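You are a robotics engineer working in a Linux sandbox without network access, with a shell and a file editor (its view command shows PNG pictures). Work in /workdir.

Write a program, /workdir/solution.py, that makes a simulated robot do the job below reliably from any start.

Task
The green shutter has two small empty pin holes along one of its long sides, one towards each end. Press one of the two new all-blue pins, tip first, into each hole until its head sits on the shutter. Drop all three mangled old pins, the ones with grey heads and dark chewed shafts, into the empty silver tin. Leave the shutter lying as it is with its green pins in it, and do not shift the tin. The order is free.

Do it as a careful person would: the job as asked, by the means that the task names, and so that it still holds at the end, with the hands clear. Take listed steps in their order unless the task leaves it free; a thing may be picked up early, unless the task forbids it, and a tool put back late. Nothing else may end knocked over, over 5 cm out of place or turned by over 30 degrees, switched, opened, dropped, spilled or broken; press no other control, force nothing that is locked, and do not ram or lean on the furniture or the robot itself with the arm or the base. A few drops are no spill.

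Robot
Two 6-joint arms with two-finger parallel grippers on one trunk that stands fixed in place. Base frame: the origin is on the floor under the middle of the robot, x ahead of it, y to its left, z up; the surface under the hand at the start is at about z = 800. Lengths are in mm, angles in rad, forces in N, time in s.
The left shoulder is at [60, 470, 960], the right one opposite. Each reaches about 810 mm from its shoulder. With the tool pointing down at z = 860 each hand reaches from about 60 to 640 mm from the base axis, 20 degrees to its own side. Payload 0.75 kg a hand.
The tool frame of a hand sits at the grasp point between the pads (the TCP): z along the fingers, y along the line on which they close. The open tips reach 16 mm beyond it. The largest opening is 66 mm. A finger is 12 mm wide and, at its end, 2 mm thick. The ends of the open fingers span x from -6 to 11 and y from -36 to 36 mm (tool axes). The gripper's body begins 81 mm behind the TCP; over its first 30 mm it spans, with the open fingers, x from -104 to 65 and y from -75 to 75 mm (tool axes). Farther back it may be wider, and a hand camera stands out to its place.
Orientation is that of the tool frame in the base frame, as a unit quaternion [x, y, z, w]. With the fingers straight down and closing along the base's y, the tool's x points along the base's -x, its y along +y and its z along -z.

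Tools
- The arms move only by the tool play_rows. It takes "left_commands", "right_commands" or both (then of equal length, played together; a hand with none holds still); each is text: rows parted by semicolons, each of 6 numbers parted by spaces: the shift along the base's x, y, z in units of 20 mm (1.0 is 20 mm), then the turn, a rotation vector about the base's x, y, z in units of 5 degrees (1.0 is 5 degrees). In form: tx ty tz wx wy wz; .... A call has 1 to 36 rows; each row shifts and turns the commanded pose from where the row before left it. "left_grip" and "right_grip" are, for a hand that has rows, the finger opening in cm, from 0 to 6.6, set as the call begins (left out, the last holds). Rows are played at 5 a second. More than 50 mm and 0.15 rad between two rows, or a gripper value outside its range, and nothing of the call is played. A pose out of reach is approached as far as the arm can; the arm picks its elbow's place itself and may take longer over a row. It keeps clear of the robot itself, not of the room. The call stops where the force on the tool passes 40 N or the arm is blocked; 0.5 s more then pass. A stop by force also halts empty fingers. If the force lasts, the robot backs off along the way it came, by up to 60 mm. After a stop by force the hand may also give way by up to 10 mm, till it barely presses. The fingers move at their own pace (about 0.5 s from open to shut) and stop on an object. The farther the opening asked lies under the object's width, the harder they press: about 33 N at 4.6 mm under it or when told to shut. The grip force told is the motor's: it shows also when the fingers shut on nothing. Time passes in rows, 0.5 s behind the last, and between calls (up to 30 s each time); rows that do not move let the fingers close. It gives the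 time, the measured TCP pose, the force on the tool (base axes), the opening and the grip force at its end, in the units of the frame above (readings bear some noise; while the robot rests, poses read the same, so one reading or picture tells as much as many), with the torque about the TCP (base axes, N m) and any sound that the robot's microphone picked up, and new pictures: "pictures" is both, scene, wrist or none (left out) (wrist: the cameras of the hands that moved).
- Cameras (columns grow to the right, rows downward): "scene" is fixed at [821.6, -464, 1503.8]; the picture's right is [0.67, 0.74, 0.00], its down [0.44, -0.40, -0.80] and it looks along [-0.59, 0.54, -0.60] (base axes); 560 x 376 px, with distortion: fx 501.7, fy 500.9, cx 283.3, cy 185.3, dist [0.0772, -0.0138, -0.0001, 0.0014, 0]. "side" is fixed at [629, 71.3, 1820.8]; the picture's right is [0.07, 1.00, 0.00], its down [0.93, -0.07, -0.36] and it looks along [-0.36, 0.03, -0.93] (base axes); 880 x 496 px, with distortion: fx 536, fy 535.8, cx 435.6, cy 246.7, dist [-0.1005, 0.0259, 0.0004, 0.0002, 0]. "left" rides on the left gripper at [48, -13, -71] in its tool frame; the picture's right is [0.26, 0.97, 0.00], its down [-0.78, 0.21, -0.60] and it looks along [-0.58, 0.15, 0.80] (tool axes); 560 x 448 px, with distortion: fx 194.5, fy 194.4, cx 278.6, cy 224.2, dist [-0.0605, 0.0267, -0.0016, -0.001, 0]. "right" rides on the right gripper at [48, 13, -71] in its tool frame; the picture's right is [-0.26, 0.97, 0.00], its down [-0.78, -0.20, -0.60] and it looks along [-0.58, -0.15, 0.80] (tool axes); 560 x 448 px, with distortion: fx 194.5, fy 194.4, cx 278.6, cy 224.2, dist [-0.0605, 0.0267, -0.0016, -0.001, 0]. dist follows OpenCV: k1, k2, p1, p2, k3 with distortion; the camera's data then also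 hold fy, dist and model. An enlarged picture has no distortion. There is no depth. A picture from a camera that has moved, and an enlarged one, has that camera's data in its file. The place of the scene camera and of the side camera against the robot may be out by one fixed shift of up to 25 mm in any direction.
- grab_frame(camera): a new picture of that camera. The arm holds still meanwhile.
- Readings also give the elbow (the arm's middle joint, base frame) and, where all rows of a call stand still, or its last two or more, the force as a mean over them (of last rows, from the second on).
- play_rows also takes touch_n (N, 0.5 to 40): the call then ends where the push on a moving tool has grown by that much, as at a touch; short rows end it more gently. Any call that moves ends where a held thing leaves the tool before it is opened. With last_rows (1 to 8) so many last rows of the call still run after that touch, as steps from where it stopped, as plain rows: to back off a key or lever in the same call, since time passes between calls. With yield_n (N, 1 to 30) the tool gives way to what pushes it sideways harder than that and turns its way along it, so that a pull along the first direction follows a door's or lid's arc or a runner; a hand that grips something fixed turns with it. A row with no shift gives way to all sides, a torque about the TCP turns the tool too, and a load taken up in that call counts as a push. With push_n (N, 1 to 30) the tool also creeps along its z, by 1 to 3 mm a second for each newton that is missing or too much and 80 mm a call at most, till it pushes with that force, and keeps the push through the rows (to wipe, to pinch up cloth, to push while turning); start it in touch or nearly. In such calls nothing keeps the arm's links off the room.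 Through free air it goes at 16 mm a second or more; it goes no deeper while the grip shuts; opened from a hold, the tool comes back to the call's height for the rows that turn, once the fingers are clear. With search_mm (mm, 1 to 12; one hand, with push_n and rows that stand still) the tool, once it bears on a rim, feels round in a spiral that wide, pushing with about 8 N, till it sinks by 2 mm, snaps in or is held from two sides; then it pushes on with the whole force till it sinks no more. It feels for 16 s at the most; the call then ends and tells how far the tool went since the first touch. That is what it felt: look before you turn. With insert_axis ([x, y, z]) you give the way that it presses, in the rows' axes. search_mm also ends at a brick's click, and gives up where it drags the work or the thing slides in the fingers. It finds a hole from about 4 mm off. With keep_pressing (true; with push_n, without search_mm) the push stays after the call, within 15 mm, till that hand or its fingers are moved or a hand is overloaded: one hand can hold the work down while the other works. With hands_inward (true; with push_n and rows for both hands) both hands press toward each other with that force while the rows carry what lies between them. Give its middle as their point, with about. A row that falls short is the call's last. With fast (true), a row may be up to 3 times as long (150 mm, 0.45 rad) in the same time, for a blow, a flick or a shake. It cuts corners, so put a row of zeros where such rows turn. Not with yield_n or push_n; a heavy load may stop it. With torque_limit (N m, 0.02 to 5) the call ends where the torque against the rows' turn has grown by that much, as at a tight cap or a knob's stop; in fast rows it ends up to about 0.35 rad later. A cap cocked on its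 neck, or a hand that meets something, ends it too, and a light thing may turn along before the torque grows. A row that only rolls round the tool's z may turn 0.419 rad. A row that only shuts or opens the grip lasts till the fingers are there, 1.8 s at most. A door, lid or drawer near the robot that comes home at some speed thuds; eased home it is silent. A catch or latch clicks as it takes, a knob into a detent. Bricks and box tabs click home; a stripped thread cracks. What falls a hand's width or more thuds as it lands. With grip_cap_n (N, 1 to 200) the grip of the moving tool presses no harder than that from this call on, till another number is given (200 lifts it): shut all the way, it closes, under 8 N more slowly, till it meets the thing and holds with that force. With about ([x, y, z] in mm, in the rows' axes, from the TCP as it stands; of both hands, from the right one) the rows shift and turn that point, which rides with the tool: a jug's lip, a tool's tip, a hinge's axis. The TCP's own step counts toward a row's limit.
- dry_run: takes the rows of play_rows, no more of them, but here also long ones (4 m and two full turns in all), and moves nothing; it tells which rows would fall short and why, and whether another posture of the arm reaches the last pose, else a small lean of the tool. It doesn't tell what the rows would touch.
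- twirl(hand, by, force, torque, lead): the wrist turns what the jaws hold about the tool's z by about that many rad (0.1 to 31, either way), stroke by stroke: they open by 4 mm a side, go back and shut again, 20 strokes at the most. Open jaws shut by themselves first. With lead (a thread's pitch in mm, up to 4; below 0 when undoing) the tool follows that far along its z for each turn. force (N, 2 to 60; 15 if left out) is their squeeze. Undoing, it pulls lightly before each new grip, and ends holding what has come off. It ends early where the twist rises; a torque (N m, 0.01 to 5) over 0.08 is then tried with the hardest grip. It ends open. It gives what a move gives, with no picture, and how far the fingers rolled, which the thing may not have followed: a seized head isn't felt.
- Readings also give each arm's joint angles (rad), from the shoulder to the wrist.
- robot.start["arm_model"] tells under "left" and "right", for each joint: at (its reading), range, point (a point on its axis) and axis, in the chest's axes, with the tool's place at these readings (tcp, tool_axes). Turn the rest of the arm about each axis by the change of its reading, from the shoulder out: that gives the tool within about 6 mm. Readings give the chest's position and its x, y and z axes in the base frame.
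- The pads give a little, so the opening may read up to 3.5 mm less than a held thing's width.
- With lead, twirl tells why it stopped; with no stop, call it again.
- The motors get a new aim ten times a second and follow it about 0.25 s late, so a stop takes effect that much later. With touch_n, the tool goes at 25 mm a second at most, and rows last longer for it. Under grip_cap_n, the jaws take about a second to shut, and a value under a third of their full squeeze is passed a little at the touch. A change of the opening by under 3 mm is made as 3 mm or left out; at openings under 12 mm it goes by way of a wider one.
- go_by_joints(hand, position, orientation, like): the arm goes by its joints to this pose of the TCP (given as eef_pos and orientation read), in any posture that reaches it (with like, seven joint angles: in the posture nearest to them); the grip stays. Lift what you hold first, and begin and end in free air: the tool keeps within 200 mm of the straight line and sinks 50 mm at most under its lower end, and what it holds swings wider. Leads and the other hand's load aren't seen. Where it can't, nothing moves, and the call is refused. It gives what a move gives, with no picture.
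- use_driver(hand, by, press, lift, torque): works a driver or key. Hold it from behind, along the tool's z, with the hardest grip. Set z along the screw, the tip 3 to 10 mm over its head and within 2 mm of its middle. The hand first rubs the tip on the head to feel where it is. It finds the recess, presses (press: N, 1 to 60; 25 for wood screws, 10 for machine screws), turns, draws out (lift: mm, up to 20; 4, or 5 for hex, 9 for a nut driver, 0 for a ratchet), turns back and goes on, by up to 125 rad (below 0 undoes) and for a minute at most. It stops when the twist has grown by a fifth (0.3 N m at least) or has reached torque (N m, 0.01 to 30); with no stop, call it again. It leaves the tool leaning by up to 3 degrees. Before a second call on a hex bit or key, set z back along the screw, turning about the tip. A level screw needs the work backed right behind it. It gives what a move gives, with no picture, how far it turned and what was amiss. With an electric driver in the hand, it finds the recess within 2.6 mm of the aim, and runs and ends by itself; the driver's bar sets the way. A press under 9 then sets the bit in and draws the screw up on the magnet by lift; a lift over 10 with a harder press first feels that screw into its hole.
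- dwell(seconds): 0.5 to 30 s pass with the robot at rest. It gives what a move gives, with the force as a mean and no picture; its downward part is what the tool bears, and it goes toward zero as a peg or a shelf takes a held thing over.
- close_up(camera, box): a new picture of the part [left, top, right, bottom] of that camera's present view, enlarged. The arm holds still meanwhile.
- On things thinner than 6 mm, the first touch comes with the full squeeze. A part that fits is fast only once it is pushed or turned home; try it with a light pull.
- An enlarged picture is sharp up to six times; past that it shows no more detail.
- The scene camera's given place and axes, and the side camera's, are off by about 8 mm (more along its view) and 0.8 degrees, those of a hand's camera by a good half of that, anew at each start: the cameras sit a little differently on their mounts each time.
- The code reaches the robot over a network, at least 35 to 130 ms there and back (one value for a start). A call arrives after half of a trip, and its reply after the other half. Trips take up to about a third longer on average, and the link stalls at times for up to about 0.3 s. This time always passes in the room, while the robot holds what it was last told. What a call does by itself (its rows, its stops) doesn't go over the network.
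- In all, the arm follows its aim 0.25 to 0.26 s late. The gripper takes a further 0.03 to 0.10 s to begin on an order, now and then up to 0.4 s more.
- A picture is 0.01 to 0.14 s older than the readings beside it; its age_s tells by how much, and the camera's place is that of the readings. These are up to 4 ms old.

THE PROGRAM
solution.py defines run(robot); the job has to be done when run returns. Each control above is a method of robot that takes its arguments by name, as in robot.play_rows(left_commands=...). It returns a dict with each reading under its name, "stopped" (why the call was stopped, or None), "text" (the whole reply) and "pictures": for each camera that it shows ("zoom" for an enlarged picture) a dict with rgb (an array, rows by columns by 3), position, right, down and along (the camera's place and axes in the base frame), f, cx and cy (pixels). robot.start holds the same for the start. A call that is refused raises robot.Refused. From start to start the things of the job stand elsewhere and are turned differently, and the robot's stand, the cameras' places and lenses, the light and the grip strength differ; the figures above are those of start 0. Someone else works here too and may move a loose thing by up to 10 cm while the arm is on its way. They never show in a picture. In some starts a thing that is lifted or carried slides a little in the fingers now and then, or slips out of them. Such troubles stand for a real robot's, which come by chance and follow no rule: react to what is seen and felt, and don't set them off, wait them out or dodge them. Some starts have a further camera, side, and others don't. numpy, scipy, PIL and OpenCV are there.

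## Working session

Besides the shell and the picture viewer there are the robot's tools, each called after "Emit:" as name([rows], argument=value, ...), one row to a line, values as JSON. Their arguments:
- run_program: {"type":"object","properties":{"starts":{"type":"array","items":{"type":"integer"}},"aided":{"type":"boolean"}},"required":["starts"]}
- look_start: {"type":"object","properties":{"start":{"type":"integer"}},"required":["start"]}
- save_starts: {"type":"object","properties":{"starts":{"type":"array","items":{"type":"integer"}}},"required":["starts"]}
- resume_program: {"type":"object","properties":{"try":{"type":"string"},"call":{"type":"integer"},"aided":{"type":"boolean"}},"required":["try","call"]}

Start 0 reads:
clock: 0.0
left_eef_pos: [310.4, 171.4, 1081.9]
left_orientation: [0.0, 1.0, 0.005, -0.003]
left_force: [-0.9, 0.4, 0.2]
left_wrist_torque: [-0.03, 0.0, 0.01]
left_finger_gap: 65.9
left_gripper_force: 0.1
left_joint angles: [0.873, 0.115, 0.0, 1.353, 0.0, 1.686, 0.873]
left_elbow: [120.1, 398.0, 1251.1]
right_eef_pos: [268.5, -109.9, 1083.2]
right_orientation: [-0.001, 1.0, -0.005, -0.002]
right_force: [1.0, -0.5, -0.5]
right_wrist_torque: [0.01, -0.04, -0.02]
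right_finger_gap: 65.9
right_gripper_force: 0.0
right_joint angles: [1.045, 0.213, 0.0, 1.216, 0.0, 1.724, 1.044]
right_elbow: [120.8, -365.0, 1241.0]
chest position: [0.0, 0.1, 960.0]
chest axes: [[1.0, 0.0, 0.0], [0.0, 1.0, 0.0], [0.0, 0.0, 1.0]]
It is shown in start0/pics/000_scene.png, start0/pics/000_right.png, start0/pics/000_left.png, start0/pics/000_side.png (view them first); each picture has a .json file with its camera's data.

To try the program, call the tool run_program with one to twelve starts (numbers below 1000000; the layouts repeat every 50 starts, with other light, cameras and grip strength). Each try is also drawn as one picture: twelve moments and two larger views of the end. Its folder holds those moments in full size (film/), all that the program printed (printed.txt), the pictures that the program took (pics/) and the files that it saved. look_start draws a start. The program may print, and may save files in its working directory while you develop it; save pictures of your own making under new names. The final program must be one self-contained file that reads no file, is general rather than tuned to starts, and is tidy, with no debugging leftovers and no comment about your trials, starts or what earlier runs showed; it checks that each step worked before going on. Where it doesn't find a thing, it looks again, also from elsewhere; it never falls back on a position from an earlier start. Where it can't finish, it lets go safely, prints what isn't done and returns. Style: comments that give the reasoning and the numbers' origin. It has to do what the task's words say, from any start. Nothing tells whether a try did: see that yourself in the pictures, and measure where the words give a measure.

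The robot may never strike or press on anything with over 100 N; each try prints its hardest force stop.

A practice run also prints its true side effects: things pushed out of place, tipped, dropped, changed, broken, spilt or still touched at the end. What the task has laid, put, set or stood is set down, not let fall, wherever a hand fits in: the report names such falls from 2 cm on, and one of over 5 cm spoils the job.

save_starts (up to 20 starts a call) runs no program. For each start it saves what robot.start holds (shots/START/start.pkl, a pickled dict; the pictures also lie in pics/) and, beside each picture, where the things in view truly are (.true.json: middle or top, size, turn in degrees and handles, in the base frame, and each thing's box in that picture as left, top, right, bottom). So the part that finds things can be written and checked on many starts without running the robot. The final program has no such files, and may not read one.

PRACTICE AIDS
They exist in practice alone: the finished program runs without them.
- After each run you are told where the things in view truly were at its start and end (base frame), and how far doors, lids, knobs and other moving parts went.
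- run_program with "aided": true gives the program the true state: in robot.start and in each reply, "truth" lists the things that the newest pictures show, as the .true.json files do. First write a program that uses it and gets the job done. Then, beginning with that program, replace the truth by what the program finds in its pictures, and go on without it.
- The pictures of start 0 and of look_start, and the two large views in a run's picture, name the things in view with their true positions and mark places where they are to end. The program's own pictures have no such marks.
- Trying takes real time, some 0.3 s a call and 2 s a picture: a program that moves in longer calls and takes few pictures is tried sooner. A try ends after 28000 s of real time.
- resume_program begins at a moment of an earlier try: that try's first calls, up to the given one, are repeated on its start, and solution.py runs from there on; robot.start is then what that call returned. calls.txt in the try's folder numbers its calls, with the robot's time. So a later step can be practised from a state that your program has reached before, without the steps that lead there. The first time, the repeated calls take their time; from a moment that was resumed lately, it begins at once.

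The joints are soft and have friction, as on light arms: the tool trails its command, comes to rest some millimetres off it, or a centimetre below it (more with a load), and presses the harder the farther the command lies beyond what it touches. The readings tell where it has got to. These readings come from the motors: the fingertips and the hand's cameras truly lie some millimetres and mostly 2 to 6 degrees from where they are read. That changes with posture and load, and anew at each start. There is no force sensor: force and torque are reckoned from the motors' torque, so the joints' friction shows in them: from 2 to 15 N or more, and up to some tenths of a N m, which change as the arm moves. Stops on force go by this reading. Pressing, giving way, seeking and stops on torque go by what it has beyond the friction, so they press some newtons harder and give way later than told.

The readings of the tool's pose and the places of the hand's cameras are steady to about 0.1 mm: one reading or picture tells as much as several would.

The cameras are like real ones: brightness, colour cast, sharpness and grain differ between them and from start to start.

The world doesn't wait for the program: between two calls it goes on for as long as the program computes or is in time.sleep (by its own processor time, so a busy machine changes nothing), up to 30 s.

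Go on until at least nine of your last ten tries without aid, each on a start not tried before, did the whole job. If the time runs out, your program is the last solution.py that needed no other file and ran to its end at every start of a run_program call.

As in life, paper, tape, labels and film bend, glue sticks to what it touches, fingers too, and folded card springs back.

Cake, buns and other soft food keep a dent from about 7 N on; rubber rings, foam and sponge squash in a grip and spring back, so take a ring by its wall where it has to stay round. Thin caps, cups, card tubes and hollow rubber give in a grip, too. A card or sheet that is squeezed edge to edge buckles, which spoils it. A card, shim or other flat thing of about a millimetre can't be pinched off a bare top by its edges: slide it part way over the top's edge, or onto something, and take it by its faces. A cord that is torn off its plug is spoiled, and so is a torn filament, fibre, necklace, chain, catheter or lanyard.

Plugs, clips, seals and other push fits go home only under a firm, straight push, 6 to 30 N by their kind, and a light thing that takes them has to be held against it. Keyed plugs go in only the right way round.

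```bash
cd /workdir; ls -laR . | head -50; cat start0/pics/*.json; nproc; free -g; python3 -c "import cv2, scipy, numpy; print(cv2.__version__, scipy.__version__, numpy.__version__)"; pip list 2>/dev/null
```

```text
.:
total 16
drwxr-xr-x  4 agent agent 4096 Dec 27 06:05 .
drwxr-xr-x 22 root  root  4096 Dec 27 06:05 ..
drwxr-xr-x  2 agent agent 4096 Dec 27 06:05 pics
drwxr-xr-x  3 agent agent 4096 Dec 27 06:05 start0

./pics:
total 8
drwxr-xr-x 2 agent agent 4096 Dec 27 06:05 .
drwxr-xr-x 4 agent agent 4096 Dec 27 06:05 ..

./start0:
total 12
drwxr-xr-x 3 agent agent 4096 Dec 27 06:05 .
drwxr-xr-x 4 agent agent 4096 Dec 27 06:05 ..
drwxr-xr-x 2 agent agent 4096 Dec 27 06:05 pics

./start0/pics:
total 1584
drwxr-xr-x 2 agent agent   4096 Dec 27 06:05 .
drwxr-xr-x 3 agent agent   4096 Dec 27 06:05 ..
-rw-r--r-- 1 agent agent    274 Jan  1  1970 000_left.json
-rw-r--r-- 1 agent agent 322595 Jan  1  1970 000_left.png
-rw-r--r-- 1 agent agent    276 Jan  1  1970 000_right.json
-rw-r--r-- 1 agent agent 303441 Jan  1  1970 000_right.png
-rw-r--r-- 1 agent agent    275 Jan  1  1970 000_scene.json
-rw-r--r-- 1 agent agent 329523 Jan  1  1970 000_scene.png
-rw-r--r-- 1 agent agent    270 Jan  1  1970 000_side.json
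-rw-r--r-- 1 agent agent 631742 Jan  1  1970 000_side.png
{"position": [263.0, 157.0, 1153.2], "right": [-0.2569, 0.9664, 0.013], "down": [0.7798, 0.1993, 0.5935], "along": [0.5709, 0.1627, -0.8048], "f": 194.5, "cx": 278.6, "cy": 224.2, "fy": 194.4, "dist": [-0.0605, 0.0267, -0.0016, -0.001, 0], "model": "radial", "age_s": 0.032}{"position": [220.8, -96.4, 1153.6], "right": [0.2522, 0.9677, -0.0096], "down": [0.7796, -0.1973, 0.5944], "along": [0.5733, -0.1574, -0.804], "f": 194.5, "cx": 278.6, "cy": 224.2, "fy": 194.4, "dist": [-0.0605, 0.0267, -0.0016, -0.001, 0], "model": "radial", "age_s": 0.029}{"position": [821.6, -464.0, 1503.8], "right": [0.6741, 0.7386, 0.0], "down": [0.4426, -0.4039, -0.8006], "along": [-0.5913, 0.5397, -0.5992], "f": 501.7, "cx": 283.3, "cy": 185.3, "fy": 500.9, "dist": [0.0772, -0.0138, -0.0001, 0.0014, 0], "model": "radial", "age_s": 0.037}{"position": [629.0, 71.3, 1820.8], "right": [0.0718, 0.9974, 0.0], "down": [0.9306, -0.0669, -0.3599], "along": [-0.359, 0.0258, -0.933], "f": 536.0, "cx": 435.6, "cy": 246.7, "fy": 535.8, "dist": [-0.1005, 0.0259, 0.0004, 0.0002, 0], "model": "radial", "age_s": 0.021}2
               total        used        free      shared  buff/cache   available
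Mem:               3           0           3           0           0           3
Swap:              0           0           0
4.12.0 1.16.1 2.3.5
```

View /workdir/start0/pics/000_scene.png

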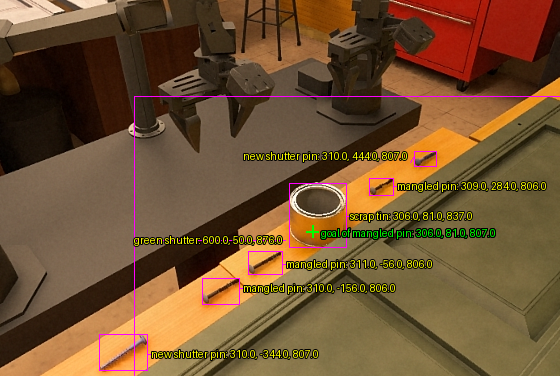

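View /workdir/start0/pics/000_right.png

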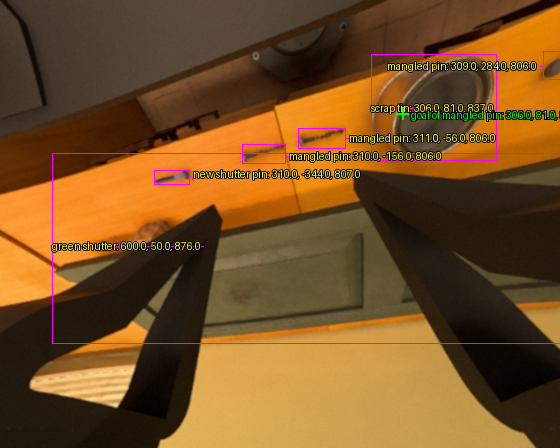

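View /workdir/start0/pics/000_left.png

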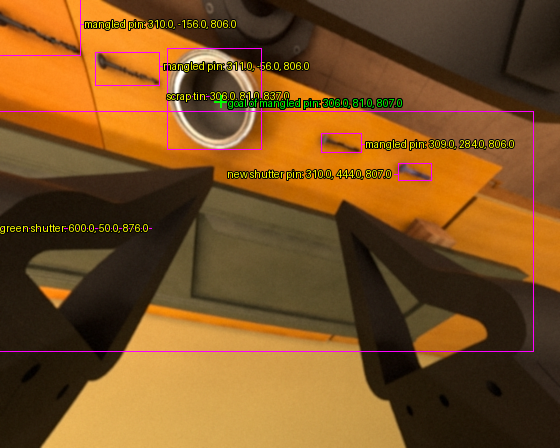

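View /workdir/start0/pics/000_side.png

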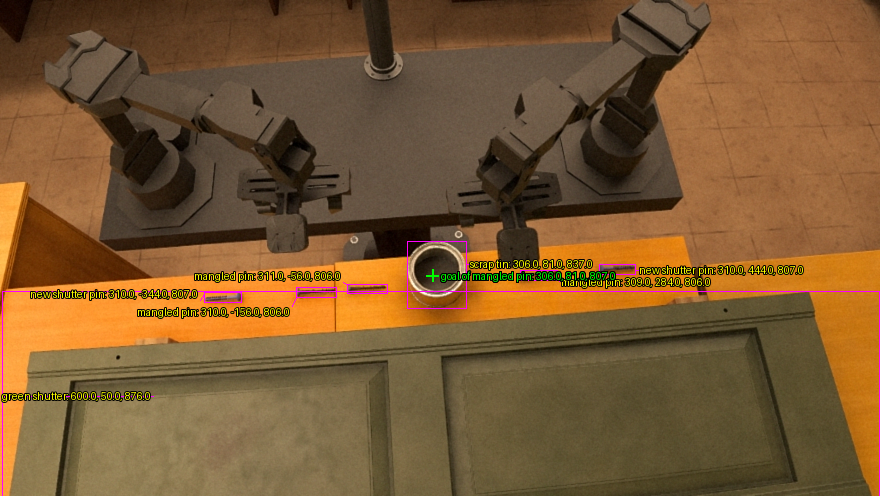

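Emit:
save_starts(starts=[0,1,2,3,4,5,6,7,8,9,10,11,12,13,14,15,16,17,18,19])

```text
shots/0: start.pkl, pics/000_scene.true.json, pics/000_right.true.json, pics/000_left.true.json, pics/000_side.true.json
shots/1: start.pkl, pics/000_scene.true.json, pics/000_right.true.json, pics/000_left.true.json, pics/000_side.true.json
shots/2: start.pkl, pics/000_scene.true.json, pics/000_right.true.json, pics/000_left.true.json, pics/000_side.true.json
shots/3: start.pkl, pics/000_scene.true.json, pics/000_right.true.json, pics/000_left.true.json, pics/000_side.true.json
shots/4: start.pkl, pics/000_scene.true.json, pics/000_right.true.json, pics/000_left.true.json, pics/000_side.true.json
shots/5: start.pkl, pics/000_scene.true.json, pics/000_right.true.json, pics/000_left.true.json, pics/000_side.true.json
shots/6: start.pkl, pics/000_scene.true.json, pics/000_right.true.json, pics/000_left.true.json, pics/000_side.true.json
shots/7: start.pkl, pics/000_scene.true.json, pics/000_right.true.json, pics/000_left.true.json, pics/000_side.true.json
shots/8: start.pkl, pics/000_scene.true.json, pics/000_right.true.json, pics/000_left.true.json, pics/000_side.true.json
shots/9: start.pkl, pics/000_scene.true.json, pics/000_right.true.json, pics/000_left.true.json, pics/000_side.true.json
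shots/10: start.pkl, pics/000_scene.true.json, pics/000_right.true.json, pics/000_left.true.json, pics/000_side.true.json
shots/11: start.pkl, pics/000_scene.true.json, pics/000_right.true.json, pics/000_left.true.json, pics/000_side.true.json
shots/12: start.pkl, pics/000_scene.true.json, pics/000_right.true.json, pics/000_left.true.json, pics/000_side.true.json
shots/13: start.pkl, pics/000_scene.true.json, pics/000_right.true.json, pics/000_left.true.json, pics/000_side.true.json
shots/14: start.pkl, pics/000_scene.true.json, pics/000_right.true.json, pics/000_left.true.json, pics/000_side.true.json
shots/15: start.pkl, pics/000_scene.true.json, pics/000_right.true.json, pics/000_left.true.json, pics/000_side.true.json
shots/16: start.pkl, pics/000_scene.true.json, pics/000_right.true.json, pics/000_left.true.json, pics/000_side.true.json
shots/17: start.pkl, pics/000_scene.true.json, pics/000_right.true.json, pics/000_left.true.json, pics/000_side.true.json
shots/18: start.pkl, pics/000_scene.true.json, pics/000_right.true.json, pics/000_left.true.json, pics/000_side.true.json
shots/19: start.pkl, pics/000_scene.true.json, pics/000_right.true.json, pics/000_left.true.json, pics/000_side.true.json
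```

Emit:
save_starts(starts=[20,21,22,23,24,25,26,27,28,29])

```text
shots/20: start.pkl, pics/000_scene.true.json, pics/000_right.true.json, pics/000_left.true.json, pics/000_side.true.json
shots/21: start.pkl, pics/000_scene.true.json, pics/000_right.true.json, pics/000_left.true.json, pics/000_side.true.json
shots/22: start.pkl, pics/000_scene.true.json, pics/000_right.true.json, pics/000_left.true.json, pics/000_side.true.json
shots/23: start.pkl, pics/000_scene.true.json, pics/000_right.true.json, pics/000_left.true.json, pics/000_side.true.json
shots/24: start.pkl, pics/000_scene.true.json, pics/000_right.true.json, pics/000_left.true.json, pics/000_side.true.json
shots/25: start.pkl, pics/000_scene.true.json, pics/000_right.true.json, pics/000_left.true.json, pics/000_side.true.json
shots/26: start.pkl, pics/000_scene.true.json, pics/000_right.true.json, pics/000_left.true.json, pics/000_side.true.json
shots/27: start.pkl, pics/000_scene.true.json, pics/000_right.true.json, pics/000_left.true.json, pics/000_side.true.json
shots/28: start.pkl, pics/000_scene.true.json, pics/000_right.true.json, pics/000_left.true.json, pics/000_side.true.json
shots/29: start.pkl, pics/000_scene.true.json, pics/000_right.true.json, pics/000_left.true.json, pics/000_side.true.json
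```

```bash
cd /workdir; ls -R shots/0 shots/1; cat shots/0/pics/000_side.true.json; echo; python3 -c "
import pickle
s=pickle.load(open('shots/0/start.pkl','rb'))
for k,v in s.items():
    if k=='pictures':
        for c,p in v.items(): print(c,{a:(b if a!='rgb' else b.shape) for a,b in p.items()})
    else: print(k,':',v)
"
```

```text
shots/0:
pics
start.pkl

shots/0/pics:
000_left.json
000_left.png
000_left.true.json
000_right.json
000_right.png
000_right.true.json
000_scene.json
000_scene.png
000_scene.true.json
000_side.json
000_side.png
000_side.true.json

shots/1:
pics
start.pkl

shots/1/pics:
000_left.json
000_left.png
000_left.true.json
000_right.json
000_right.png
000_right.true.json
000_scene.json
000_scene.png
000_scene.true.json
000_side.json
000_side.png
000_side.true.json
{"time_s": 0.0, "things": [{"name": "green shutter", "centre": [600.0, 50.0, 876.0], "size": [375.0, 1435.0, 25.0], "yaw": 0.0, "tilt": 0, "foot_top_z": [864.0, 889.0], "box": [2, 291, 879, 499]}, {"name": "mangled pin", "centre": [311.0, -56.0, 806.0], "size": [18.0, 18.0, 76.0], "yaw": 0.0, "tilt": 86, "foot_top_z": [792.0, 820.0], "box": [347, 284, 387, 293]}, {"name": "scrap tin", "centre": [306.0, 81.0, 837.0], "size": [106.0, 106.0, 74.0], "yaw": -126.0, "tilt": 0, "foot_top_z": [800.0, 874.0], "box": [407, 241, 466, 308]}, {"name": "mangled pin", "centre": [309.0, 284.0, 806.0], "size": [18.0, 18.0, 76.0], "yaw": 0.0, "tilt": 86, "foot_top_z": [792.0, 820.0], "box": [520, 270, 557, 280]}, {"name": "mangled pin", "centre": [310.0, -156.0, 806.0], "size": [18.0, 18.0, 76.0], "yaw": 1.0, "tilt": 86, "foot_top_z": [792.0, 820.0], "box": [296, 287, 336, 297]}, {"name": "new shutter pin", "centre": [310.0, -344.0, 807.0], "size": [18.0, 18.0, 76.0], "yaw": 1.0, "tilt": 86, "foot_top_z":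 [792.0, 821.0], "box": [204, 292, 241, 302]}, {"name": "new shutter pin", "centre": [310.0, 444.0, 807.0], "size": [18.0, 18.0, 76.0], "yaw": -179.0, "tilt": 86, "foot_top_z": [792.0, 821.0], "box": [599, 264, 635, 274]}]}
stopped : None
text : clock: 0.0
left_eef_pos: [310.4, 171.4, 1081.9]
left_orientation: [0.0, 1.0, 0.005, -0.003]
left_force: [-0.9, 0.4, 0.2]
left_wrist_torque: [-0.03, 0.0, 0.01]
left_finger_gap: 65.9
left_gripper_force: 0.1
left_joint angles: [0.873, 0.115, 0.0, 1.353, 0.0, 1.686, 0.873]
left_elbow: [120.1, 398.0, 1251.1]
right_eef_pos: [268.5, -109.9, 1083.2]
right_orientation: [-0.001, 1.0, -0.005, -0.002]
right_force: [1.0, -0.5, -0.5]
right_wrist_torque: [0.01, -0.04, -0.02]
right_finger_gap: 65.9
right_gripper_force: 0.0
right_joint angles: [1.045, 0.213, 0.0, 1.216, 0.0, 1.724, 1.044]
right_elbow: [120.8, -365.0, 1241.0]
chest position: [0.0, 0.1, 960.0]
chest axes: [[1.0, 0.0, 0.0], [0.0, 1.0, 0.0], [0.0, 0.0, 1.0]]
clock : 0.0
left_eef_pos : [310.4, 171.4, 1081.9]
left_orientation : [0.0, 1.0, 0.005, -0.003]
left_force : [-0.9, 0.4, 0.2]
left_wrist_torque : [-0.03, 0.0, 0.01]
left_finger_gap : 65.9
left_gripper_force : 0.1
left_joint angles : [0.873, 0.115, 0.0, 1.353, 0.0, 1.686, 0.873]
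left_elbow : [120.1, 398.0, 1251.1]
right_eef_pos : [268.5, -109.9, 1083.2]
right_orientation : [-0.001, 1.0, -0.005, -0.002]
right_force : [1.0, -0.5, -0.5]
right_wrist_torque : [0.01, -0.04, -0.02]
right_finger_gap : 65.9
right_gripper_force : 0.0
right_joint angles : [1.045, 0.213, 0.0, 1.216, 0.0, 1.724, 1.044]
right_elbow : [120.8, -365.0, 1241.0]
chest position : [0.0, 0.1, 960.0]
chest axes : [[1.0, 0.0, 0.0], [0.0, 1.0, 0.0], [0.0, 0.0, 1.0]]
scene {'position': array([ 821.6, -464. , 1503.8]), 'right': array([0.6741, 0.7386, 0.    ]), 'down': array([ 0.4426, -0.4039, -0.8006]), 'along': array([-0.5913,  0.5397, -0.5992]), 'f': 501.7, 'cx': 283.3, 'cy': 185.3, 'fy': 500.9, 'dist': array([ 0.0772, -0.0138, -0.0001,  0.0014,  0.    ]), 'model': 'radial', 'age_s': 0.037, 'rgb': (376, 560, 3)}
right {'position': array([ 220.8,  -96.4, 1153.6]), 'right': array([ 0.2522,  0.9677, -0.0096]), 'down': array([ 0.7796, -0.1973,  0.5944]), 'along': array([ 0.5733, -0.1574, -0.804 ]), 'f': 194.5, 'cx': 278.6, 'cy': 224.2, 'fy': 194.4, 'dist': array([-0.0605,  0.0267, -0.0016, -0.001 ,  0.    ]), 'model': 'radial', 'age_s': 0.029, 'rgb': (448, 560, 3)}
left {'position': array([ 263. ,  157. , 1153.2]), 'right': array([-0.2569,  0.9664,  0.013 ]), 'down': array([0.7798, 0.1993, 0.5935]), 'along': array([ 0.5709,  0.1627, -0.8048]), 'f': 194.5, 'cx': 278.6, 'cy': 224.2, 'fy': 194.4, 'dist': array([-0.0605,  0.0267, -0.0016, -0.001 ,  0.    ]), 'model': 'radial', 'age_s': 0.032, 'rgb': (448, 560, 3)}
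side {'position': array([ 629. ,   71.3, 1820.8]), 'right': array([0.0718, 0.9974, 0.    ]), 'down': array([ 0.9306, -0.0669, -0.3599]), 'along': array([-0.359 ,  0.0258, -0.933 ]), 'f': 536.0, 'cx': 435.6, 'cy': 246.7, 'fy': 535.8, 'dist': array([-0.1005,  0.0259,  0.0004,  0.0002,  0.    ]), 'model': 'radial', 'age_s': 0.021, 'rgb': (496, 880, 3)}
arm_model : {'left': {'at': [0.87319, 0.11606, 0.0, 1.35246, 0.00017, 1.68581, 0.87179], 'range': [[-3.05433, 3.05433], [-1.81514, 1.22173], [0.0, 0.0], [0.03491, 3.10669], [-3.05433, 3.05433], [-1.8326, 2.19911], [-3.05433, 3.05433]], 'point': [[60.0, 470.0, -48.0], [60.0, 470.0, 0.0], [60.0, 470.0, 0.0], [120.3, 398.1, 291.1], [248.1, 245.6, 311.5], [312.0, 169.3, 321.7], [311.2, 170.4, 217.0]], 'axis': [[0.0, 0.0, -1.0], [0.7664, 0.6424, 0.0], [0.0, 0.0, 0.0], [0.7664, 0.6424, 0.0], [-0.639, 0.7624, -0.1022], [0.7664, 0.6424, -0.0002], [0.0083, -0.0096, 0.9999]], 'slides': [False, False, False, False, False, False, False], 'tcp': [310.4, 171.3, 122.0], 'tool_axes': [[-1.0, 0.0005, 0.0075], [0.0006, 1.0, 0.0096], [-0.0075, 0.0096, -0.9999]]}, 'right': {'at': [1.04632, 0.21276, 0.0, 1.21649, 0.00035, 1.72456, 1.04301], 'range': [[-3.05433, 3.05433], [-1.81514, 1.22173], [0.0, 0.0], [0.03491, 3.10669], [-3.05433, 3.05433], [-1.8326, 2.19911], [-3.05433, 3.05433]], 'point': [[60.0, -470.0, -48.1], [60.0, -470.0, 0.0], [60.0, -470.0, 0.0], [120.9, -364.8, 280.7], [220.0, -193.4, 308.9], [269.6, -107.7, 322.9], [268.9, -108.8, 218.2]], 'axis': [[0.0, 0.0, 1.0], [-0.8656, 0.5008, 0.0], [0.0, 0.0, 0.0], [-0.8656, 0.5008, 0.0], [0.4958, 0.8569, 0.141], [-0.8656, 0.5007, 0.0004], [-0.0065, -0.0105, -0.9999]], 'slides': [False, False, False, False, False, False, False], 'tcp': [268.4, -109.8, 123.2], 'tool_axes': [[-1.0, -0.0025, 0.0058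], [-0.0026, 0.9999, -0.0105], [-0.0058, -0.0105, -0.9999]]}}
```

```bash
cd /workdir; python3 -c "
import pickle,json,os,glob
for i in range(30):
    s=pickle.load(open(f'shots/{i}/start.pkl','rb'))
    T={}
    for f in glob.glob(f'shots/{i}/pics/*.true.json'):
        for t in json.load(open(f))['things']:
            T[(t['name'],tuple(t['centre']))]=t
    print(i,[k for k in s if isinstance(s[k],dict)], s['left_eef_pos'],s['right_eef_pos'],s['chest position'], s['scene']['position'], s.get('side',{}).get('position'))
    for k in sorted(T): t=T[k]; print('    ',t['name'],t['centre'],t['size'],t['yaw'],t['tilt'],t['foot_top_z'], {a:b for a,b in t.items() if a not in ('name','centre','size','yaw','tilt','foot_top_z','box')} or '')
"
```

```text
Traceback (most recent call last):
  File "<string>", line 9, in <module>
    print(i,[k for k in s if isinstance(s[k],dict)], s['left_eef_pos'],s['right_eef_pos'],s['chest position'], s['scene']['position'], s.get('side',{}).get('position'))
                                                                                                               ~^^^^^^^^^
KeyError: 'scene'
```

```bash
cd /workdir; python3 -c "
import pickle,json,os,glob
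for i in range(30):
    s=pickle.load(open(f'shots/{i}/start.pkl','rb'))
    T={}
    for f in glob.glob(f'shots/{i}/pics/*.true.json'):
        for t in json.load(open(f))['things']:
            T[(t['name'],tuple(t['centre']))]=t
    P=s['pictures']
    print(i,list(P), s['left_eef_pos'],s['right_eef_pos'],s['chest position'], P['scene']['position'], P.get('side',{}).get('position'))
    for k in sorted(T): t=T[k]; print('    ',t['name'][:7],t['centre'],t['size'] if i<3 or k[0][0] in 'gs' else '',t['yaw'],t['tilt'],t['foot_top_z'], {a:b for a,b in t.items() if a not in ('name','centre','size','yaw','tilt','foot_top_z','box')} or '')
"
```

```text
0 ['scene', 'right', 'left', 'side'] [310.4, 171.4, 1081.9] [268.5, -109.9, 1083.2] [0.0, 0.1, 960.0] [ 821.6 -464.  1503.8] [ 629.    71.3 1820.8]
     green s [600.0, 50.0, 876.0] [375.0, 1435.0, 25.0] 0.0 0 [864.0, 889.0] 
     mangled [309.0, 284.0, 806.0] [18.0, 18.0, 76.0] 0.0 86 [792.0, 820.0] 
     mangled [310.0, -156.0, 806.0] [18.0, 18.0, 76.0] 1.0 86 [792.0, 820.0] 
     mangled [311.0, -56.0, 806.0] [18.0, 18.0, 76.0] 0.0 86 [792.0, 820.0] 
     new shu [310.0, -344.0, 807.0] [18.0, 18.0, 76.0] 1.0 86 [792.0, 821.0] 
     new shu [310.0, 444.0, 807.0] [18.0, 18.0, 76.0] -179.0 86 [792.0, 821.0] 
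     scrap t [306.0, 81.0, 837.0] [106.0, 106.0, 74.0] -126.0 0 [800.0, 874.0] 
1 ['scene', 'right', 'left', 'side'] [312.3, 279.6, 1115.7] [289.1, -22.5, 1058.6] [0.1, 0.1, 959.9] [ 839.8  633.3 1417.9] [ 478.2  102.  1835.8]
     green s [600.0, 100.0, 876.0] [375.0, 1435.0, 25.0] 0.0 0 [864.0, 889.0] 
     mangled [309.0, 334.0, 806.0] [18.0, 18.0, 76.0] 0.0 86 [792.0, 820.0] 
     mangled [310.0, -106.0, 806.0] [18.0, 18.0, 76.0] 1.0 86 [792.0, 820.0] 
     mangled [311.0, -6.0, 806.0] [18.0, 18.0, 76.0] 0.0 86 [792.0, 820.0] 
     new shu [310.0, -294.0, 807.0] [18.0, 18.0, 76.0] 1.0 86 [792.0, 821.0] 
     new shu [310.0, 494.0, 807.0] [18.0, 18.0, 76.0] -179.0 86 [792.0, 821.0] 
     scrap t [321.0, 134.0, 837.0] [106.0, 106.0, 74.0] -142.0 0 [800.0, 874.0] 
2 ['scene', 'right', 'left', 'side'] [312.3, 279.3, 1172.3] [396.1, -469.5, 1036.5] [-0.0, 0.0, 959.9] [ 114.3 -509.7 1731.8] [ 630.4 -171.1 1869.9]
     green s [600.0, 150.0, 876.0] [375.0, 1435.0, 25.0] 0.0 0 [864.0, 889.0] 
     mangled [309.0, 384.0, 806.0] [18.0, 18.0, 76.0] 0.0 86 [792.0, 820.0] 
     mangled [310.0, -56.0, 806.0] [18.0, 18.0, 76.0] 1.0 86 [792.0, 820.0] 
     mangled [311.0, 44.0, 806.0] [18.0, 18.0, 76.0] 0.0 86 [792.0, 820.0] 
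     new shu [310.0, -244.0, 807.0] [18.0, 18.0, 76.0] 1.0 86 [792.0, 821.0] 
     new shu [310.0, 544.0, 807.0] [18.0, 18.0, 76.0] -179.0 86 [792.0, 821.0] 
     old shu [767.0, -395.0, 855.0] [18.0, 18.0, 76.0] 0.0 0 [817.0, 893.0] 
     pine ba [600.0, -350.0, 832.0] [64.0, 410.0, 64.0] -90.0 0 [800.0, 864.0] 
     scrap t [326.0, 167.0, 837.0] [106.0, 106.0, 74.0] 103.0 0 [800.0, 874.0] Traceback (most recent call last):
  File "<string>", line 11, in <module>
    for k in sorted(T): t=T[k]; print('    ',t['name'][:7],t['centre'],t['size'] if i<3 or k[0][0] in 'gs' else '',t['yaw'],t['tilt'],t['foot_top_z'], {a:b for a,b in t.items() if a not in ('name','centre','size','yaw','tilt','foot_top_z','box')} or '')
                                                                       ~^^^^^^^^
KeyError: 'size'
```

```bash
cd /workdir; cat > truth.py <<'E'
import pickle,json,os,glob
def truth(i):
    T={}
    for f in glob.glob(f'shots/{i}/pics/*.true.json'):
        for t in json.load(open(f))['things']:
            T[(t['name'],tuple(t.get('centre',t.get('top',[]))))]=t
    return [T[k] for k in sorted(T)]
if __name__=='__main__':
  for i in range(30):
    s=pickle.load(open(f'shots/{i}/start.pkl','rb'))
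    P=s['pictures']
    print(i,len(P), s['left_eef_pos'],s['right_eef_pos'], P['scene']['position'], P.get('side',{}).get('position'))
    for t in truth(i):
        if 'size' not in t: print('    ',t); continue
        print('    ',t['name'][:7],t['centre'],t['size'] if t['name'][0] in 'gs' else '',t['yaw'],t['tilt'], {a:b for a,b in t.items() if a not in ('name','centre','size','yaw','tilt','foot_top_z','box')} or '')
E
python3 truth.py
```

```text
0 4 [310.4, 171.4, 1081.9] [268.5, -109.9, 1083.2] [ 821.6 -464.  1503.8] [ 629.    71.3 1820.8]
     green s [600.0, 50.0, 876.0] [375.0, 1435.0, 25.0] 0.0 0 
     mangled [309.0, 284.0, 806.0]  0.0 86 
     mangled [310.0, -156.0, 806.0]  1.0 86 
     mangled [311.0, -56.0, 806.0]  0.0 86 
     new shu [310.0, -344.0, 807.0]  1.0 86 
     new shu [310.0, 444.0, 807.0]  -179.0 86 
     scrap t [306.0, 81.0, 837.0] [106.0, 106.0, 74.0] -126.0 0 
1 4 [312.3, 279.6, 1115.7] [289.1, -22.5, 1058.6] [ 839.8  633.3 1417.9] [ 478.2  102.  1835.8]
     green s [600.0, 100.0, 876.0] [375.0, 1435.0, 25.0] 0.0 0 
     mangled [309.0, 334.0, 806.0]  0.0 86 
     mangled [310.0, -106.0, 806.0]  1.0 86 
     mangled [311.0, -6.0, 806.0]  0.0 86 
     new shu [310.0, -294.0, 807.0]  1.0 86 
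     new shu [310.0, 494.0, 807.0]  -179.0 86 
     scrap t [321.0, 134.0, 837.0] [106.0, 106.0, 74.0] -142.0 0 
2 4 [312.3, 279.3, 1172.3] [396.1, -469.5, 1036.5] [ 114.3 -509.7 1731.8] [ 630.4 -171.1 1869.9]
     green s [600.0, 150.0, 876.0] [375.0, 1435.0, 25.0] 0.0 0 
     mangled [309.0, 384.0, 806.0]  0.0 86 
     mangled [310.0, -56.0, 806.0]  1.0 86 
     mangled [311.0, 44.0, 806.0]  0.0 86 
     new shu [310.0, -244.0, 807.0]  1.0 86 
     new shu [310.0, 544.0, 807.0]  -179.0 86 
     old shu [767.0, -395.0, 855.0]  0.0 0 
     pine ba [600.0, -350.0, 832.0]  -90.0 0 
     scrap t [326.0, 167.0, 837.0] [106.0, 106.0, 74.0] 103.0 0 
     {'name': 'top oak drawer', 'centre': [502.0, -371.0, 702.0], 'handles': [[248.0, -371.0, 726.0]], 'moves': 'slides', 'axis': [-1.0, 0.0, 0.0], 'now': 0.0, 'shut_open': [0.0, 396.0]}
3 4 [299.8, 189.4, 1097.3] [287.5, -35.8, 1059.0] [ 645.9 -455.  1555.3] [ 619.3  178.3 1793. ]
     green s [600.0, 100.0, 876.0] [375.0, 1435.0, 25.0] 0.0 0 
     mangled [309.0, 334.0, 806.0]  0.0 86 
     mangled [310.0, -106.0, 806.0]  1.0 86 
     mangled [311.0, -6.0, 806.0]  0.0 86 
     new shu [310.0, -294.0, 807.0]  1.0 86 
     new shu [310.0, 494.0, 807.0]  -179.0 86 
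     scrap t [319.0, 152.0, 837.0] [106.0, 106.0, 74.0] -1.0 0 
4 4 [292.6, 199.9, 1129.5] [280.6, -71.7, 1059.7] [ 784.6  691.4 1399.2] [ 646.   225.7 1776.6]
     green s [600.0, 100.0, 876.0] [375.0, 1435.0, 25.0] 0.0 0 
     mangled [309.0, 334.0, 806.0]  0.0 86 
     mangled [310.0, -106.0, 806.0]  1.0 86 
     mangled [311.0, -6.0, 806.0]  0.0 86 
     new shu [310.0, -294.0, 807.0]  1.0 86 
     new shu [310.0, 494.0, 807.0]  -179.0 86 
     scrap t [310.0, 147.0, 837.0] [106.0, 106.0, 74.0] 21.0 0 
5 4 [353.9, 386.4, 1140.6] [288.6, -30.3, 1058.6] [ 879.1  639.8 1392.2] [ 339.4  337.  1808.7]
     green s [600.0, 150.0, 876.0] [375.0, 1435.0, 25.0] 0.0 0 
     mangled [309.0, 384.0, 806.0]  0.0 86 
     mangled [310.0, -56.0, 806.0]  1.0 86 
     mangled [311.0, 44.0, 806.0]  0.0 86 
     new shu [310.0, -244.0, 807.0]  1.0 86 
     new shu [310.0, 544.0, 807.0]  -179.0 86 
     scrap t [335.0, 249.0, 837.0] [106.0, 106.0, 74.0] -102.0 0 
6 4 [420.7, 399.6, 1084.4] [288.8, -24.8, 1057.8] [ 772.  -511.1 1871.8] [ 408.2  107.5 1825.5]
     green s [600.0, 150.0, 876.0] [375.0, 1435.0, 25.0] 0.0 0 
     mangled [309.0, 384.0, 806.0]  0.0 86 
     mangled [310.0, -56.0, 806.0]  1.0 86 
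     mangled [311.0, 44.0, 806.0]  0.0 86 
     new shu [310.0, -244.0, 807.0]  1.0 86 
     new shu [310.0, 544.0, 807.0]  -179.0 86 
     pine ba [600.0, 650.0, 832.0]  -90.0 0 
     scrap t [302.0, 181.0, 837.0] [106.0, 106.0, 74.0] 146.0 0 
7 4 [299.5, 189.8, 1119.7] [284.4, -58.1, 1088.6] [ 678.4 -432.5 1632. ] [ 594.8  140.8 1823.2]
     green s [600.0, 50.0, 876.0] [375.0, 1435.0, 25.0] 0.0 0 
     mangled [309.0, 284.0, 806.0]  0.0 86 
     mangled [310.0, -156.0, 806.0]  1.0 86 
     mangled [311.0, -56.0, 806.0]  0.0 86 
     new shu [310.0, -344.0, 807.0]  1.0 86 
     new shu [310.0, 444.0, 807.0]  -179.0 86 
     scrap t [306.0, 130.0, 837.0] [106.0, 106.0, 74.0] -58.0 0 
8 4 [340.4, 244.4, 1091.2] [289.3, -18.9, 1057.9] [ 646.8 -395.3 1598.7] [ 745.8  195.5 2111.3]
     green s [600.0, 100.0, 876.0] [375.0, 1435.0, 25.0] 0.0 0 
     mangled [309.0, 334.0, 806.0]  0.0 86 
     mangled [310.0, -106.0, 806.0]  1.0 86 
     mangled [311.0, -6.0, 806.0]  0.0 86 
     new shu [310.0, -294.0, 807.0]  1.0 86 
     new shu [310.0, 494.0, 807.0]  -179.0 86 
     scrap t [296.0, 150.0, 837.0] [106.0, 106.0, 74.0] 80.0 0 
9 4 [355.4, 316.8, 1061.2] [287.6, -39.3, 1058.5] [ 726.6  639.8 1511.7] [ 374.7   18.4 1837.8]
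     green s [600.0, 100.0, 876.0] [375.0, 1435.0, 25.0] 0.0 0 
     mangled [309.0, 334.0, 806.0]  0.0 86 
     mangled [310.0, -106.0, 806.0]  1.0 86 
     mangled [311.0, -6.0, 806.0]  0.0 86 
     new shu [310.0, -294.0, 807.0]  1.0 86 
     new shu [310.0, 494.0, 807.0]  -179.0 86 
     pine ba [600.0, 600.0, 832.0]  -90.0 0 
     scrap t [316.0, 196.0, 837.0] [106.0, 106.0, 74.0] 158.0 0 
10 4 [314.9, 312.3, 1185.3] [287.3, -39.6, 1059.1] [ 577.2  746.6 1523.1] [ 487.6  122.1 1816.2]
     green s [600.0, 150.0, 876.0] [375.0, 1435.0, 25.0] 0.0 0 
     mangled [309.0, 384.0, 806.0]  0.0 86 
     mangled [310.0, -56.0, 806.0]  1.0 86 
     mangled [311.0, 44.0, 806.0]  0.0 86 
     new shu [310.0, -244.0, 807.0]  1.0 86 
     new shu [310.0, 544.0, 807.0]  -179.0 86 
     scrap t [327.0, 219.0, 837.0] [106.0, 106.0, 74.0] 8.0 0 
11 4 [312.4, 278.1, 1167.5] [287.9, -33.8, 1059.5] [ 881.   387.8 1579.3] [ 742.4  -79.  2084.4]
     green s [600.0, 150.0, 876.0] [375.0, 1435.0, 25.0] 0.0 0 
     mangled [309.0, 384.0, 806.0]  0.0 86 
     mangled [310.0, -56.0, 806.0]  1.0 86 
     mangled [311.0, 44.0, 806.0]  0.0 86 
     new shu [310.0, -244.0, 807.0]  1.0 86 
     new shu [310.0, 544.0, 807.0]  -179.0 86 
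     scrap t [326.0, 176.0, 837.0] [106.0, 106.0, 74.0] 64.0 0 
12 4 [331.5, 255.5, 1060.7] [284.3, -57.6, 1058.8] [ 844.1 -242.2 1623.6] [ 459.8  167.9 1842.5]
     green s [650.0, 100.0, 876.0] [375.0, 1435.0, 25.0] 0.0 0 
     mangled [359.0, 334.0, 806.0]  0.0 86 
     mangled [360.0, -106.0, 806.0]  1.0 86 
     mangled [361.0, -6.0, 806.0]  0.0 86 
     new shu [360.0, -294.0, 807.0]  1.0 86 
     new shu [360.0, 494.0, 807.0]  -179.0 86 
     scrap t [365.0, 204.0, 837.0] [106.0, 106.0, 74.0] 129.0 0 
13 4 [297.1, 193.0, 1115.3] [285.7, -49.3, 1058.3] [ 656.4 -424.4 1571. ] [ 523.7  271.5 1802.9]
     green s [600.0, 100.0, 876.0] [375.0, 1435.0, 25.0] 0.0 0 
     mangled [309.0, 334.0, 806.0]  0.0 86 
     mangled [310.0, -106.0, 806.0]  1.0 86 
     mangled [311.0, -6.0, 806.0]  0.0 86 
     new shu [310.0, -294.0, 807.0]  1.0 86 
     new shu [310.0, 494.0, 807.0]  -179.0 86 
     scrap t [293.0, 105.0, 837.0] [106.0, 106.0, 74.0] 6.0 0 
14 4 [397.6, 275.1, 1061.1] [273.4, -96.8, 1059.9] [ 878.5  -62.6 1664.6] [ 349.5  215.1 1853.4]
     green s [600.0, 50.0, 876.0] [375.0, 1435.0, 25.0] 0.0 0 
     mangled [309.0, 284.0, 806.0]  0.0 86 
     mangled [310.0, -156.0, 806.0]  1.0 86 
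     mangled [311.0, -56.0, 806.0]  0.0 86 
     new shu [310.0, -344.0, 807.0]  1.0 86 
     new shu [310.0, 444.0, 807.0]  -179.0 86 
     pine ba [600.0, 550.0, 832.0]  -90.0 0 
     scrap t [314.0, 152.0, 837.0] [106.0, 106.0, 74.0] -155.0 0 
15 4 [293.3, 199.6, 1109.7] [279.1, -78.0, 1059.6] [ 884.   948.7 1689.7] [ 586.9  190.8 1825.5]
     green s [650.0, 100.0, 876.0] [375.0, 1435.0, 25.0] 0.0 0 
     mangled [359.0, 334.0, 806.0]  0.0 86 
     mangled [360.0, -106.0, 806.0]  1.0 86 
     mangled [361.0, -6.0, 806.0]  0.0 86 
     new shu [360.0, -294.0, 807.0]  1.0 86 
     new shu [360.0, 494.0, 807.0]  -179.0 86 
     scrap t [374.0, 123.0, 837.0] [106.0, 106.0, 74.0] -26.0 0 
16 4 [345.0, 237.1, 1060.4] [284.8, -55.7, 1083.3] [ 820.4  609.6 1460.5] [ 719.6   92.9 2129.6]
     green s [600.0, 100.0, 876.0] [375.0, 1435.0, 25.0] 0.0 0 
     mangled [309.0, 334.0, 806.0]  0.0 86 
     mangled [310.0, -106.0, 806.0]  1.0 86 
     mangled [311.0, -6.0, 806.0]  0.0 86 
     new shu [310.0, -294.0, 807.0]  1.0 86 
     new shu [310.0, 494.0, 807.0]  -179.0 86 
     scrap t [315.0, 184.0, 837.0] [106.0, 106.0, 74.0] 102.0 0 
17 4 [359.9, 213.7, 1060.2] [281.4, -69.0, 1059.0] [ 774.1 -380.  1614.9] [  30.4 -115.7 1802.3]
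     green s [600.0, 50.0, 876.0] [375.0, 1435.0, 25.0] 0.0 0 
     mangled [309.0, 284.0, 806.0]  0.0 86 
     mangled [310.0, -156.0, 806.0]  1.0 86 
     mangled [311.0, -56.0, 806.0]  0.0 86 
     new shu [310.0, -344.0, 807.0]  1.0 86 
     new shu [310.0, 444.0, 807.0]  -179.0 86 
     scrap t [317.0, 115.0, 837.0] [106.0, 106.0, 74.0] -116.0 0 
18 4 [307.8, 175.8, 1060.8] [277.2, -85.6, 1058.9] [ 846.3  -61.6 1692.6] [-100.5 -177.  2122.4]
     green s [600.0, 50.0, 876.0] [375.0, 1435.0, 25.0] 0.0 0 
     mangled [309.0, 284.0, 806.0]  0.0 86 
     mangled [310.0, -156.0, 806.0]  1.0 86 
     mangled [311.0, -56.0, 806.0]  0.0 86 
     new shu [310.0, -344.0, 807.0]  1.0 86 
     new shu [310.0, 444.0, 807.0]  -179.0 86 
     scrap t [305.0, 93.0, 837.0] [106.0, 106.0, 74.0] 94.0 0 
19 4 [333.5, 252.8, 1060.9] [282.7, -63.6, 1059.6] [ 783.3 -411.4 1497.3] [ 693.5  140.7 2139.4]
     green s [600.0, 100.0, 876.0] [375.0, 1435.0, 25.0] 0.0 0 
     mangled [309.0, 334.0, 806.0]  0.0 86 
     mangled [310.0, -106.0, 806.0]  1.0 86 
     mangled [311.0, -6.0, 806.0]  0.0 86 
     new shu [310.0, -294.0, 807.0]  1.0 86 
     new shu [310.0, 494.0, 807.0]  -179.0 86 
     scrap t [306.0, 135.0, 837.0] [106.0, 106.0, 74.0] 52.0 0 
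20 4 [312.7, 166.7, 1059.8] [274.8, -93.0, 1080.3] [ 767.5 -579.7 1411. ] [ 539.5  -54.5 2199.7]
     green s [600.0, 50.0, 876.0] [375.0, 1435.0, 25.0] 0.0 0 
     mangled [309.0, 284.0, 806.0]  0.0 86 
     mangled [310.0, -156.0, 806.0]  1.0 86 
     mangled [311.0, -56.0, 806.0]  0.0 86 
     new shu [310.0, -344.0, 807.0]  1.0 86 
     new shu [310.0, 444.0, 807.0]  -179.0 86 
     scrap t [311.0, 122.0, 837.0] [106.0, 106.0, 74.0] 69.0 0 
21 4 [298.4, 190.9, 1120.2] [284.0, -57.6, 1058.8] [ 808.9  501.9 1569.8] [ 428.8 -272.1 2131.4]
     green s [600.0, 100.0, 876.0] [375.0, 1435.0, 25.0] 0.0 0 
     mangled [309.0, 334.0, 806.0]  0.0 86 
     mangled [310.0, -106.0, 806.0]  1.0 86 
     mangled [311.0, -6.0, 806.0]  0.0 86 
     new shu [310.0, -294.0, 807.0]  1.0 86 
     new shu [310.0, 494.0, 807.0]  -179.0 86 
     scrap t [326.0, 172.0, 837.0] [106.0, 106.0, 74.0] 15.0 0 
22 4 [317.4, 157.2, 1059.8] [270.0, -105.3, 1085.4] [ 700.7 -444.1 1611.9] [ 503.5  299.1 1815.7]
     green s [600.0, 50.0, 876.0] [375.0, 1435.0, 25.0] 0.0 0 
     mangled [309.0, 284.0, 806.0]  0.0 86 
     mangled [310.0, -156.0, 806.0]  1.0 86 
     mangled [311.0, -56.0, 806.0]  0.0 86 
     new shu [310.0, -344.0, 807.0]  1.0 86 
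     new shu [310.0, 444.0, 807.0]  -179.0 86 
     scrap t [324.0, 142.0, 837.0] [106.0, 106.0, 74.0] 51.0 0 
23 4 [270.0, 105.5, 1087.0] [268.9, -107.3, 1097.0] [ 528.3 -735.3 1473.3] [ 576.9   58.8 2223.9]
     green s [600.0, 0.0, 876.0] [375.0, 1435.0, 25.0] 0.0 0 
     mangled [309.0, 234.0, 806.0]  0.0 86 
     mangled [310.0, -206.0, 806.0]  1.0 86 
     mangled [311.0, -106.0, 806.0]  0.0 86 
     new shu [310.0, -394.0, 807.0]  1.0 86 
     new shu [310.0, 394.0, 807.0]  -179.0 86 
     scrap t [332.0, 70.0, 837.0] [106.0, 106.0, 74.0] -10.0 0 
24 4 [308.6, 283.3, 1130.5] [284.1, -59.4, 1058.8] [ 750.9  638.  1493.5] [ 483.1  294.8 2167.5]
     green s [600.0, 100.0, 876.0] [375.0, 1435.0, 25.0] 0.0 0 
     mangled [309.0, 334.0, 806.0]  0.0 86 
     mangled [310.0, -106.0, 806.0]  1.0 86 
     mangled [311.0, -6.0, 806.0]  0.0 86 
     new shu [310.0, -294.0, 807.0]  1.0 86 
     new shu [310.0, 494.0, 807.0]  -179.0 86 
     scrap t [308.0, 179.0, 837.0] [106.0, 106.0, 74.0] 141.0 0 
25 4 [318.8, 155.1, 1060.0] [283.5, -57.2, 1059.0] [ 861.5 -394.  1514.9] [ 516.2  321.6 1800.6]
     green s [600.0, 50.0, 876.0] [375.0, 1435.0, 25.0] 0.0 0 
     mangled [309.0, 284.0, 806.0]  0.0 86 
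     mangled [310.0, -156.0, 806.0]  1.0 86 
     mangled [311.0, -56.0, 806.0]  0.0 86 
     new shu [310.0, -344.0, 807.0]  1.0 86 
     new shu [310.0, 444.0, 807.0]  -179.0 86 
     scrap t [303.0, 156.0, 837.0] [106.0, 106.0, 74.0] 139.0 0 
26 4 [272.7, 226.0, 1159.8] [396.2, -471.1, 1036.6] [  89.  -582.6 1661.5] [ 413.8 -141.7 1920.4]
     green s [600.0, 150.0, 876.0] [375.0, 1435.0, 25.0] 0.0 0 
     mangled [309.0, 384.0, 806.0]  0.0 86 
     mangled [310.0, -56.0, 806.0]  1.0 86 
     mangled [311.0, 44.0, 806.0]  0.0 86 
     new shu [310.0, -244.0, 807.0]  1.0 86 
     old shu [767.0, -395.0, 855.0]  0.0 0 
     pine ba [600.0, -350.0, 832.0]  -90.0 0 
     scrap t [307.0, 208.0, 837.0] [106.0, 106.0, 74.0] -11.0 0 
     {'name': 'top oak drawer', 'centre': [502.0, -371.0, 702.0], 'handles': [[248.0, -371.0, 726.0]], 'moves': 'slides', 'axis': [-1.0, 0.0, 0.0], 'now': 0.0, 'shut_open': [0.0, 396.0], 'box': [-55, -22, -8, 13]}
27 4 [293.6, 199.0, 1099.2] [289.0, -23.5, 1059.2] [ 746.2  360.1 1694. ] [ 534.2   46.1 2180.8]
     green s [600.0, 100.0, 876.0] [375.0, 1435.0, 25.0] 0.0 0 
     mangled [309.0, 334.0, 806.0]  0.0 86 
     mangled [310.0, -106.0, 806.0]  1.0 86 
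     mangled [311.0, -6.0, 806.0]  0.0 86 
     new shu [310.0, -294.0, 807.0]  1.0 86 
     new shu [310.0, 494.0, 807.0]  -179.0 86 
     scrap t [336.0, 129.0, 837.0] [106.0, 106.0, 74.0] 10.0 0 
28 4 [320.6, 269.8, 1093.8] [396.2, -469.5, 1036.3] [ 208.1 -584.2 1695.4] [ 476.3 -101.3 1921.8]
     green s [600.0, 150.0, 876.0] [375.0, 1435.0, 25.0] 0.0 0 
     mangled [309.0, 384.0, 806.0]  0.0 86 
     mangled [310.0, -56.0, 806.0]  1.0 86 
     mangled [311.0, 44.0, 806.0]  0.0 86 
     new shu [310.0, -244.0, 807.0]  1.0 86 
     new shu [310.0, 544.0, 807.0]  -179.0 86 
     old shu [767.0, -395.0, 855.0]  0.0 0 
     pine ba [600.0, -350.0, 832.0]  -90.0 0 
     scrap t [325.0, 268.0, 837.0] [106.0, 106.0, 74.0] -12.0 0 
     {'name': 'top oak drawer', 'centre': [502.0, -371.0, 702.0], 'handles': [[248.0, -371.0, 726.0]], 'moves': 'slides', 'axis': [-1.0, 0.0, 0.0], 'now': 0.0, 'shut_open': [0.0, 396.0]}
29 4 [411.5, 291.6, 1060.4] [281.9, -66.5, 1058.9] [ 857.4   61.1 1656.2] [ 530.3  410.  2132.6]
     green s [600.0, 100.0, 876.0] [375.0, 1435.0, 25.0] 0.0 0 
     mangled [309.0, 334.0, 806.0]  0.0 86 
     mangled [310.0, -106.0, 806.0]  1.0 86 
     mangled [311.0, -6.0, 806.0]  0.0 86 
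     new shu [310.0, -294.0, 807.0]  1.0 86 
     new shu [310.0, 494.0, 807.0]  -179.0 86 
     pine ba [600.0, 600.0, 832.0]  -90.0 0 
     scrap t [322.0, 220.0, 837.0] [106.0, 106.0, 74.0] -80.0 0 
```

```bash
cd /workdir; mkdir -p view; cat > sheet.py <<'E'
import sys,cv2,numpy as np
def sheet(files,out,cols=3,w=560):
    ims=[]
    for f in files:
        im=cv2.imread(f) if isinstance(f,str) else f
        s=w/im.shape[1]; im=cv2.resize(im,None,fx=s,fy=s,interpolation=cv2.INTER_AREA if s<1 else cv2.INTER_CUBIC)
        if isinstance(f,str): cv2.putText(im,f[-32:],(3,12),0,0.45,(255,255,0),1)
        ims.append(im)
    h=max(i.shape[0] for i in ims)
    rows=(len(ims)+cols-1)//cols
    S=np.zeros((rows*h,cols*w,3),np.uint8)
    for k,i in enumerate(ims): S[k//cols*h:k//cols*h+i.shape[0],k%cols*w:k%cols*w+i.shape[1]]=i[:,:w]
    cv2.imwrite(out,S)
if __name__=='__main__':
    sheet(sys.argv[4:],sys.argv[1],int(sys.argv[2]),int(sys.argv[3]))
E
python3 sheet.py view/a.png 3 560 shots/{1,2,3,4,5,6,8,10,12,15,17,23}/pics/000_scene.png; python3 sheet.py view/b.png 2 880 shots/{1,2,5,12,17,18}/pics/000_side.png
```

```text
(no output)
```

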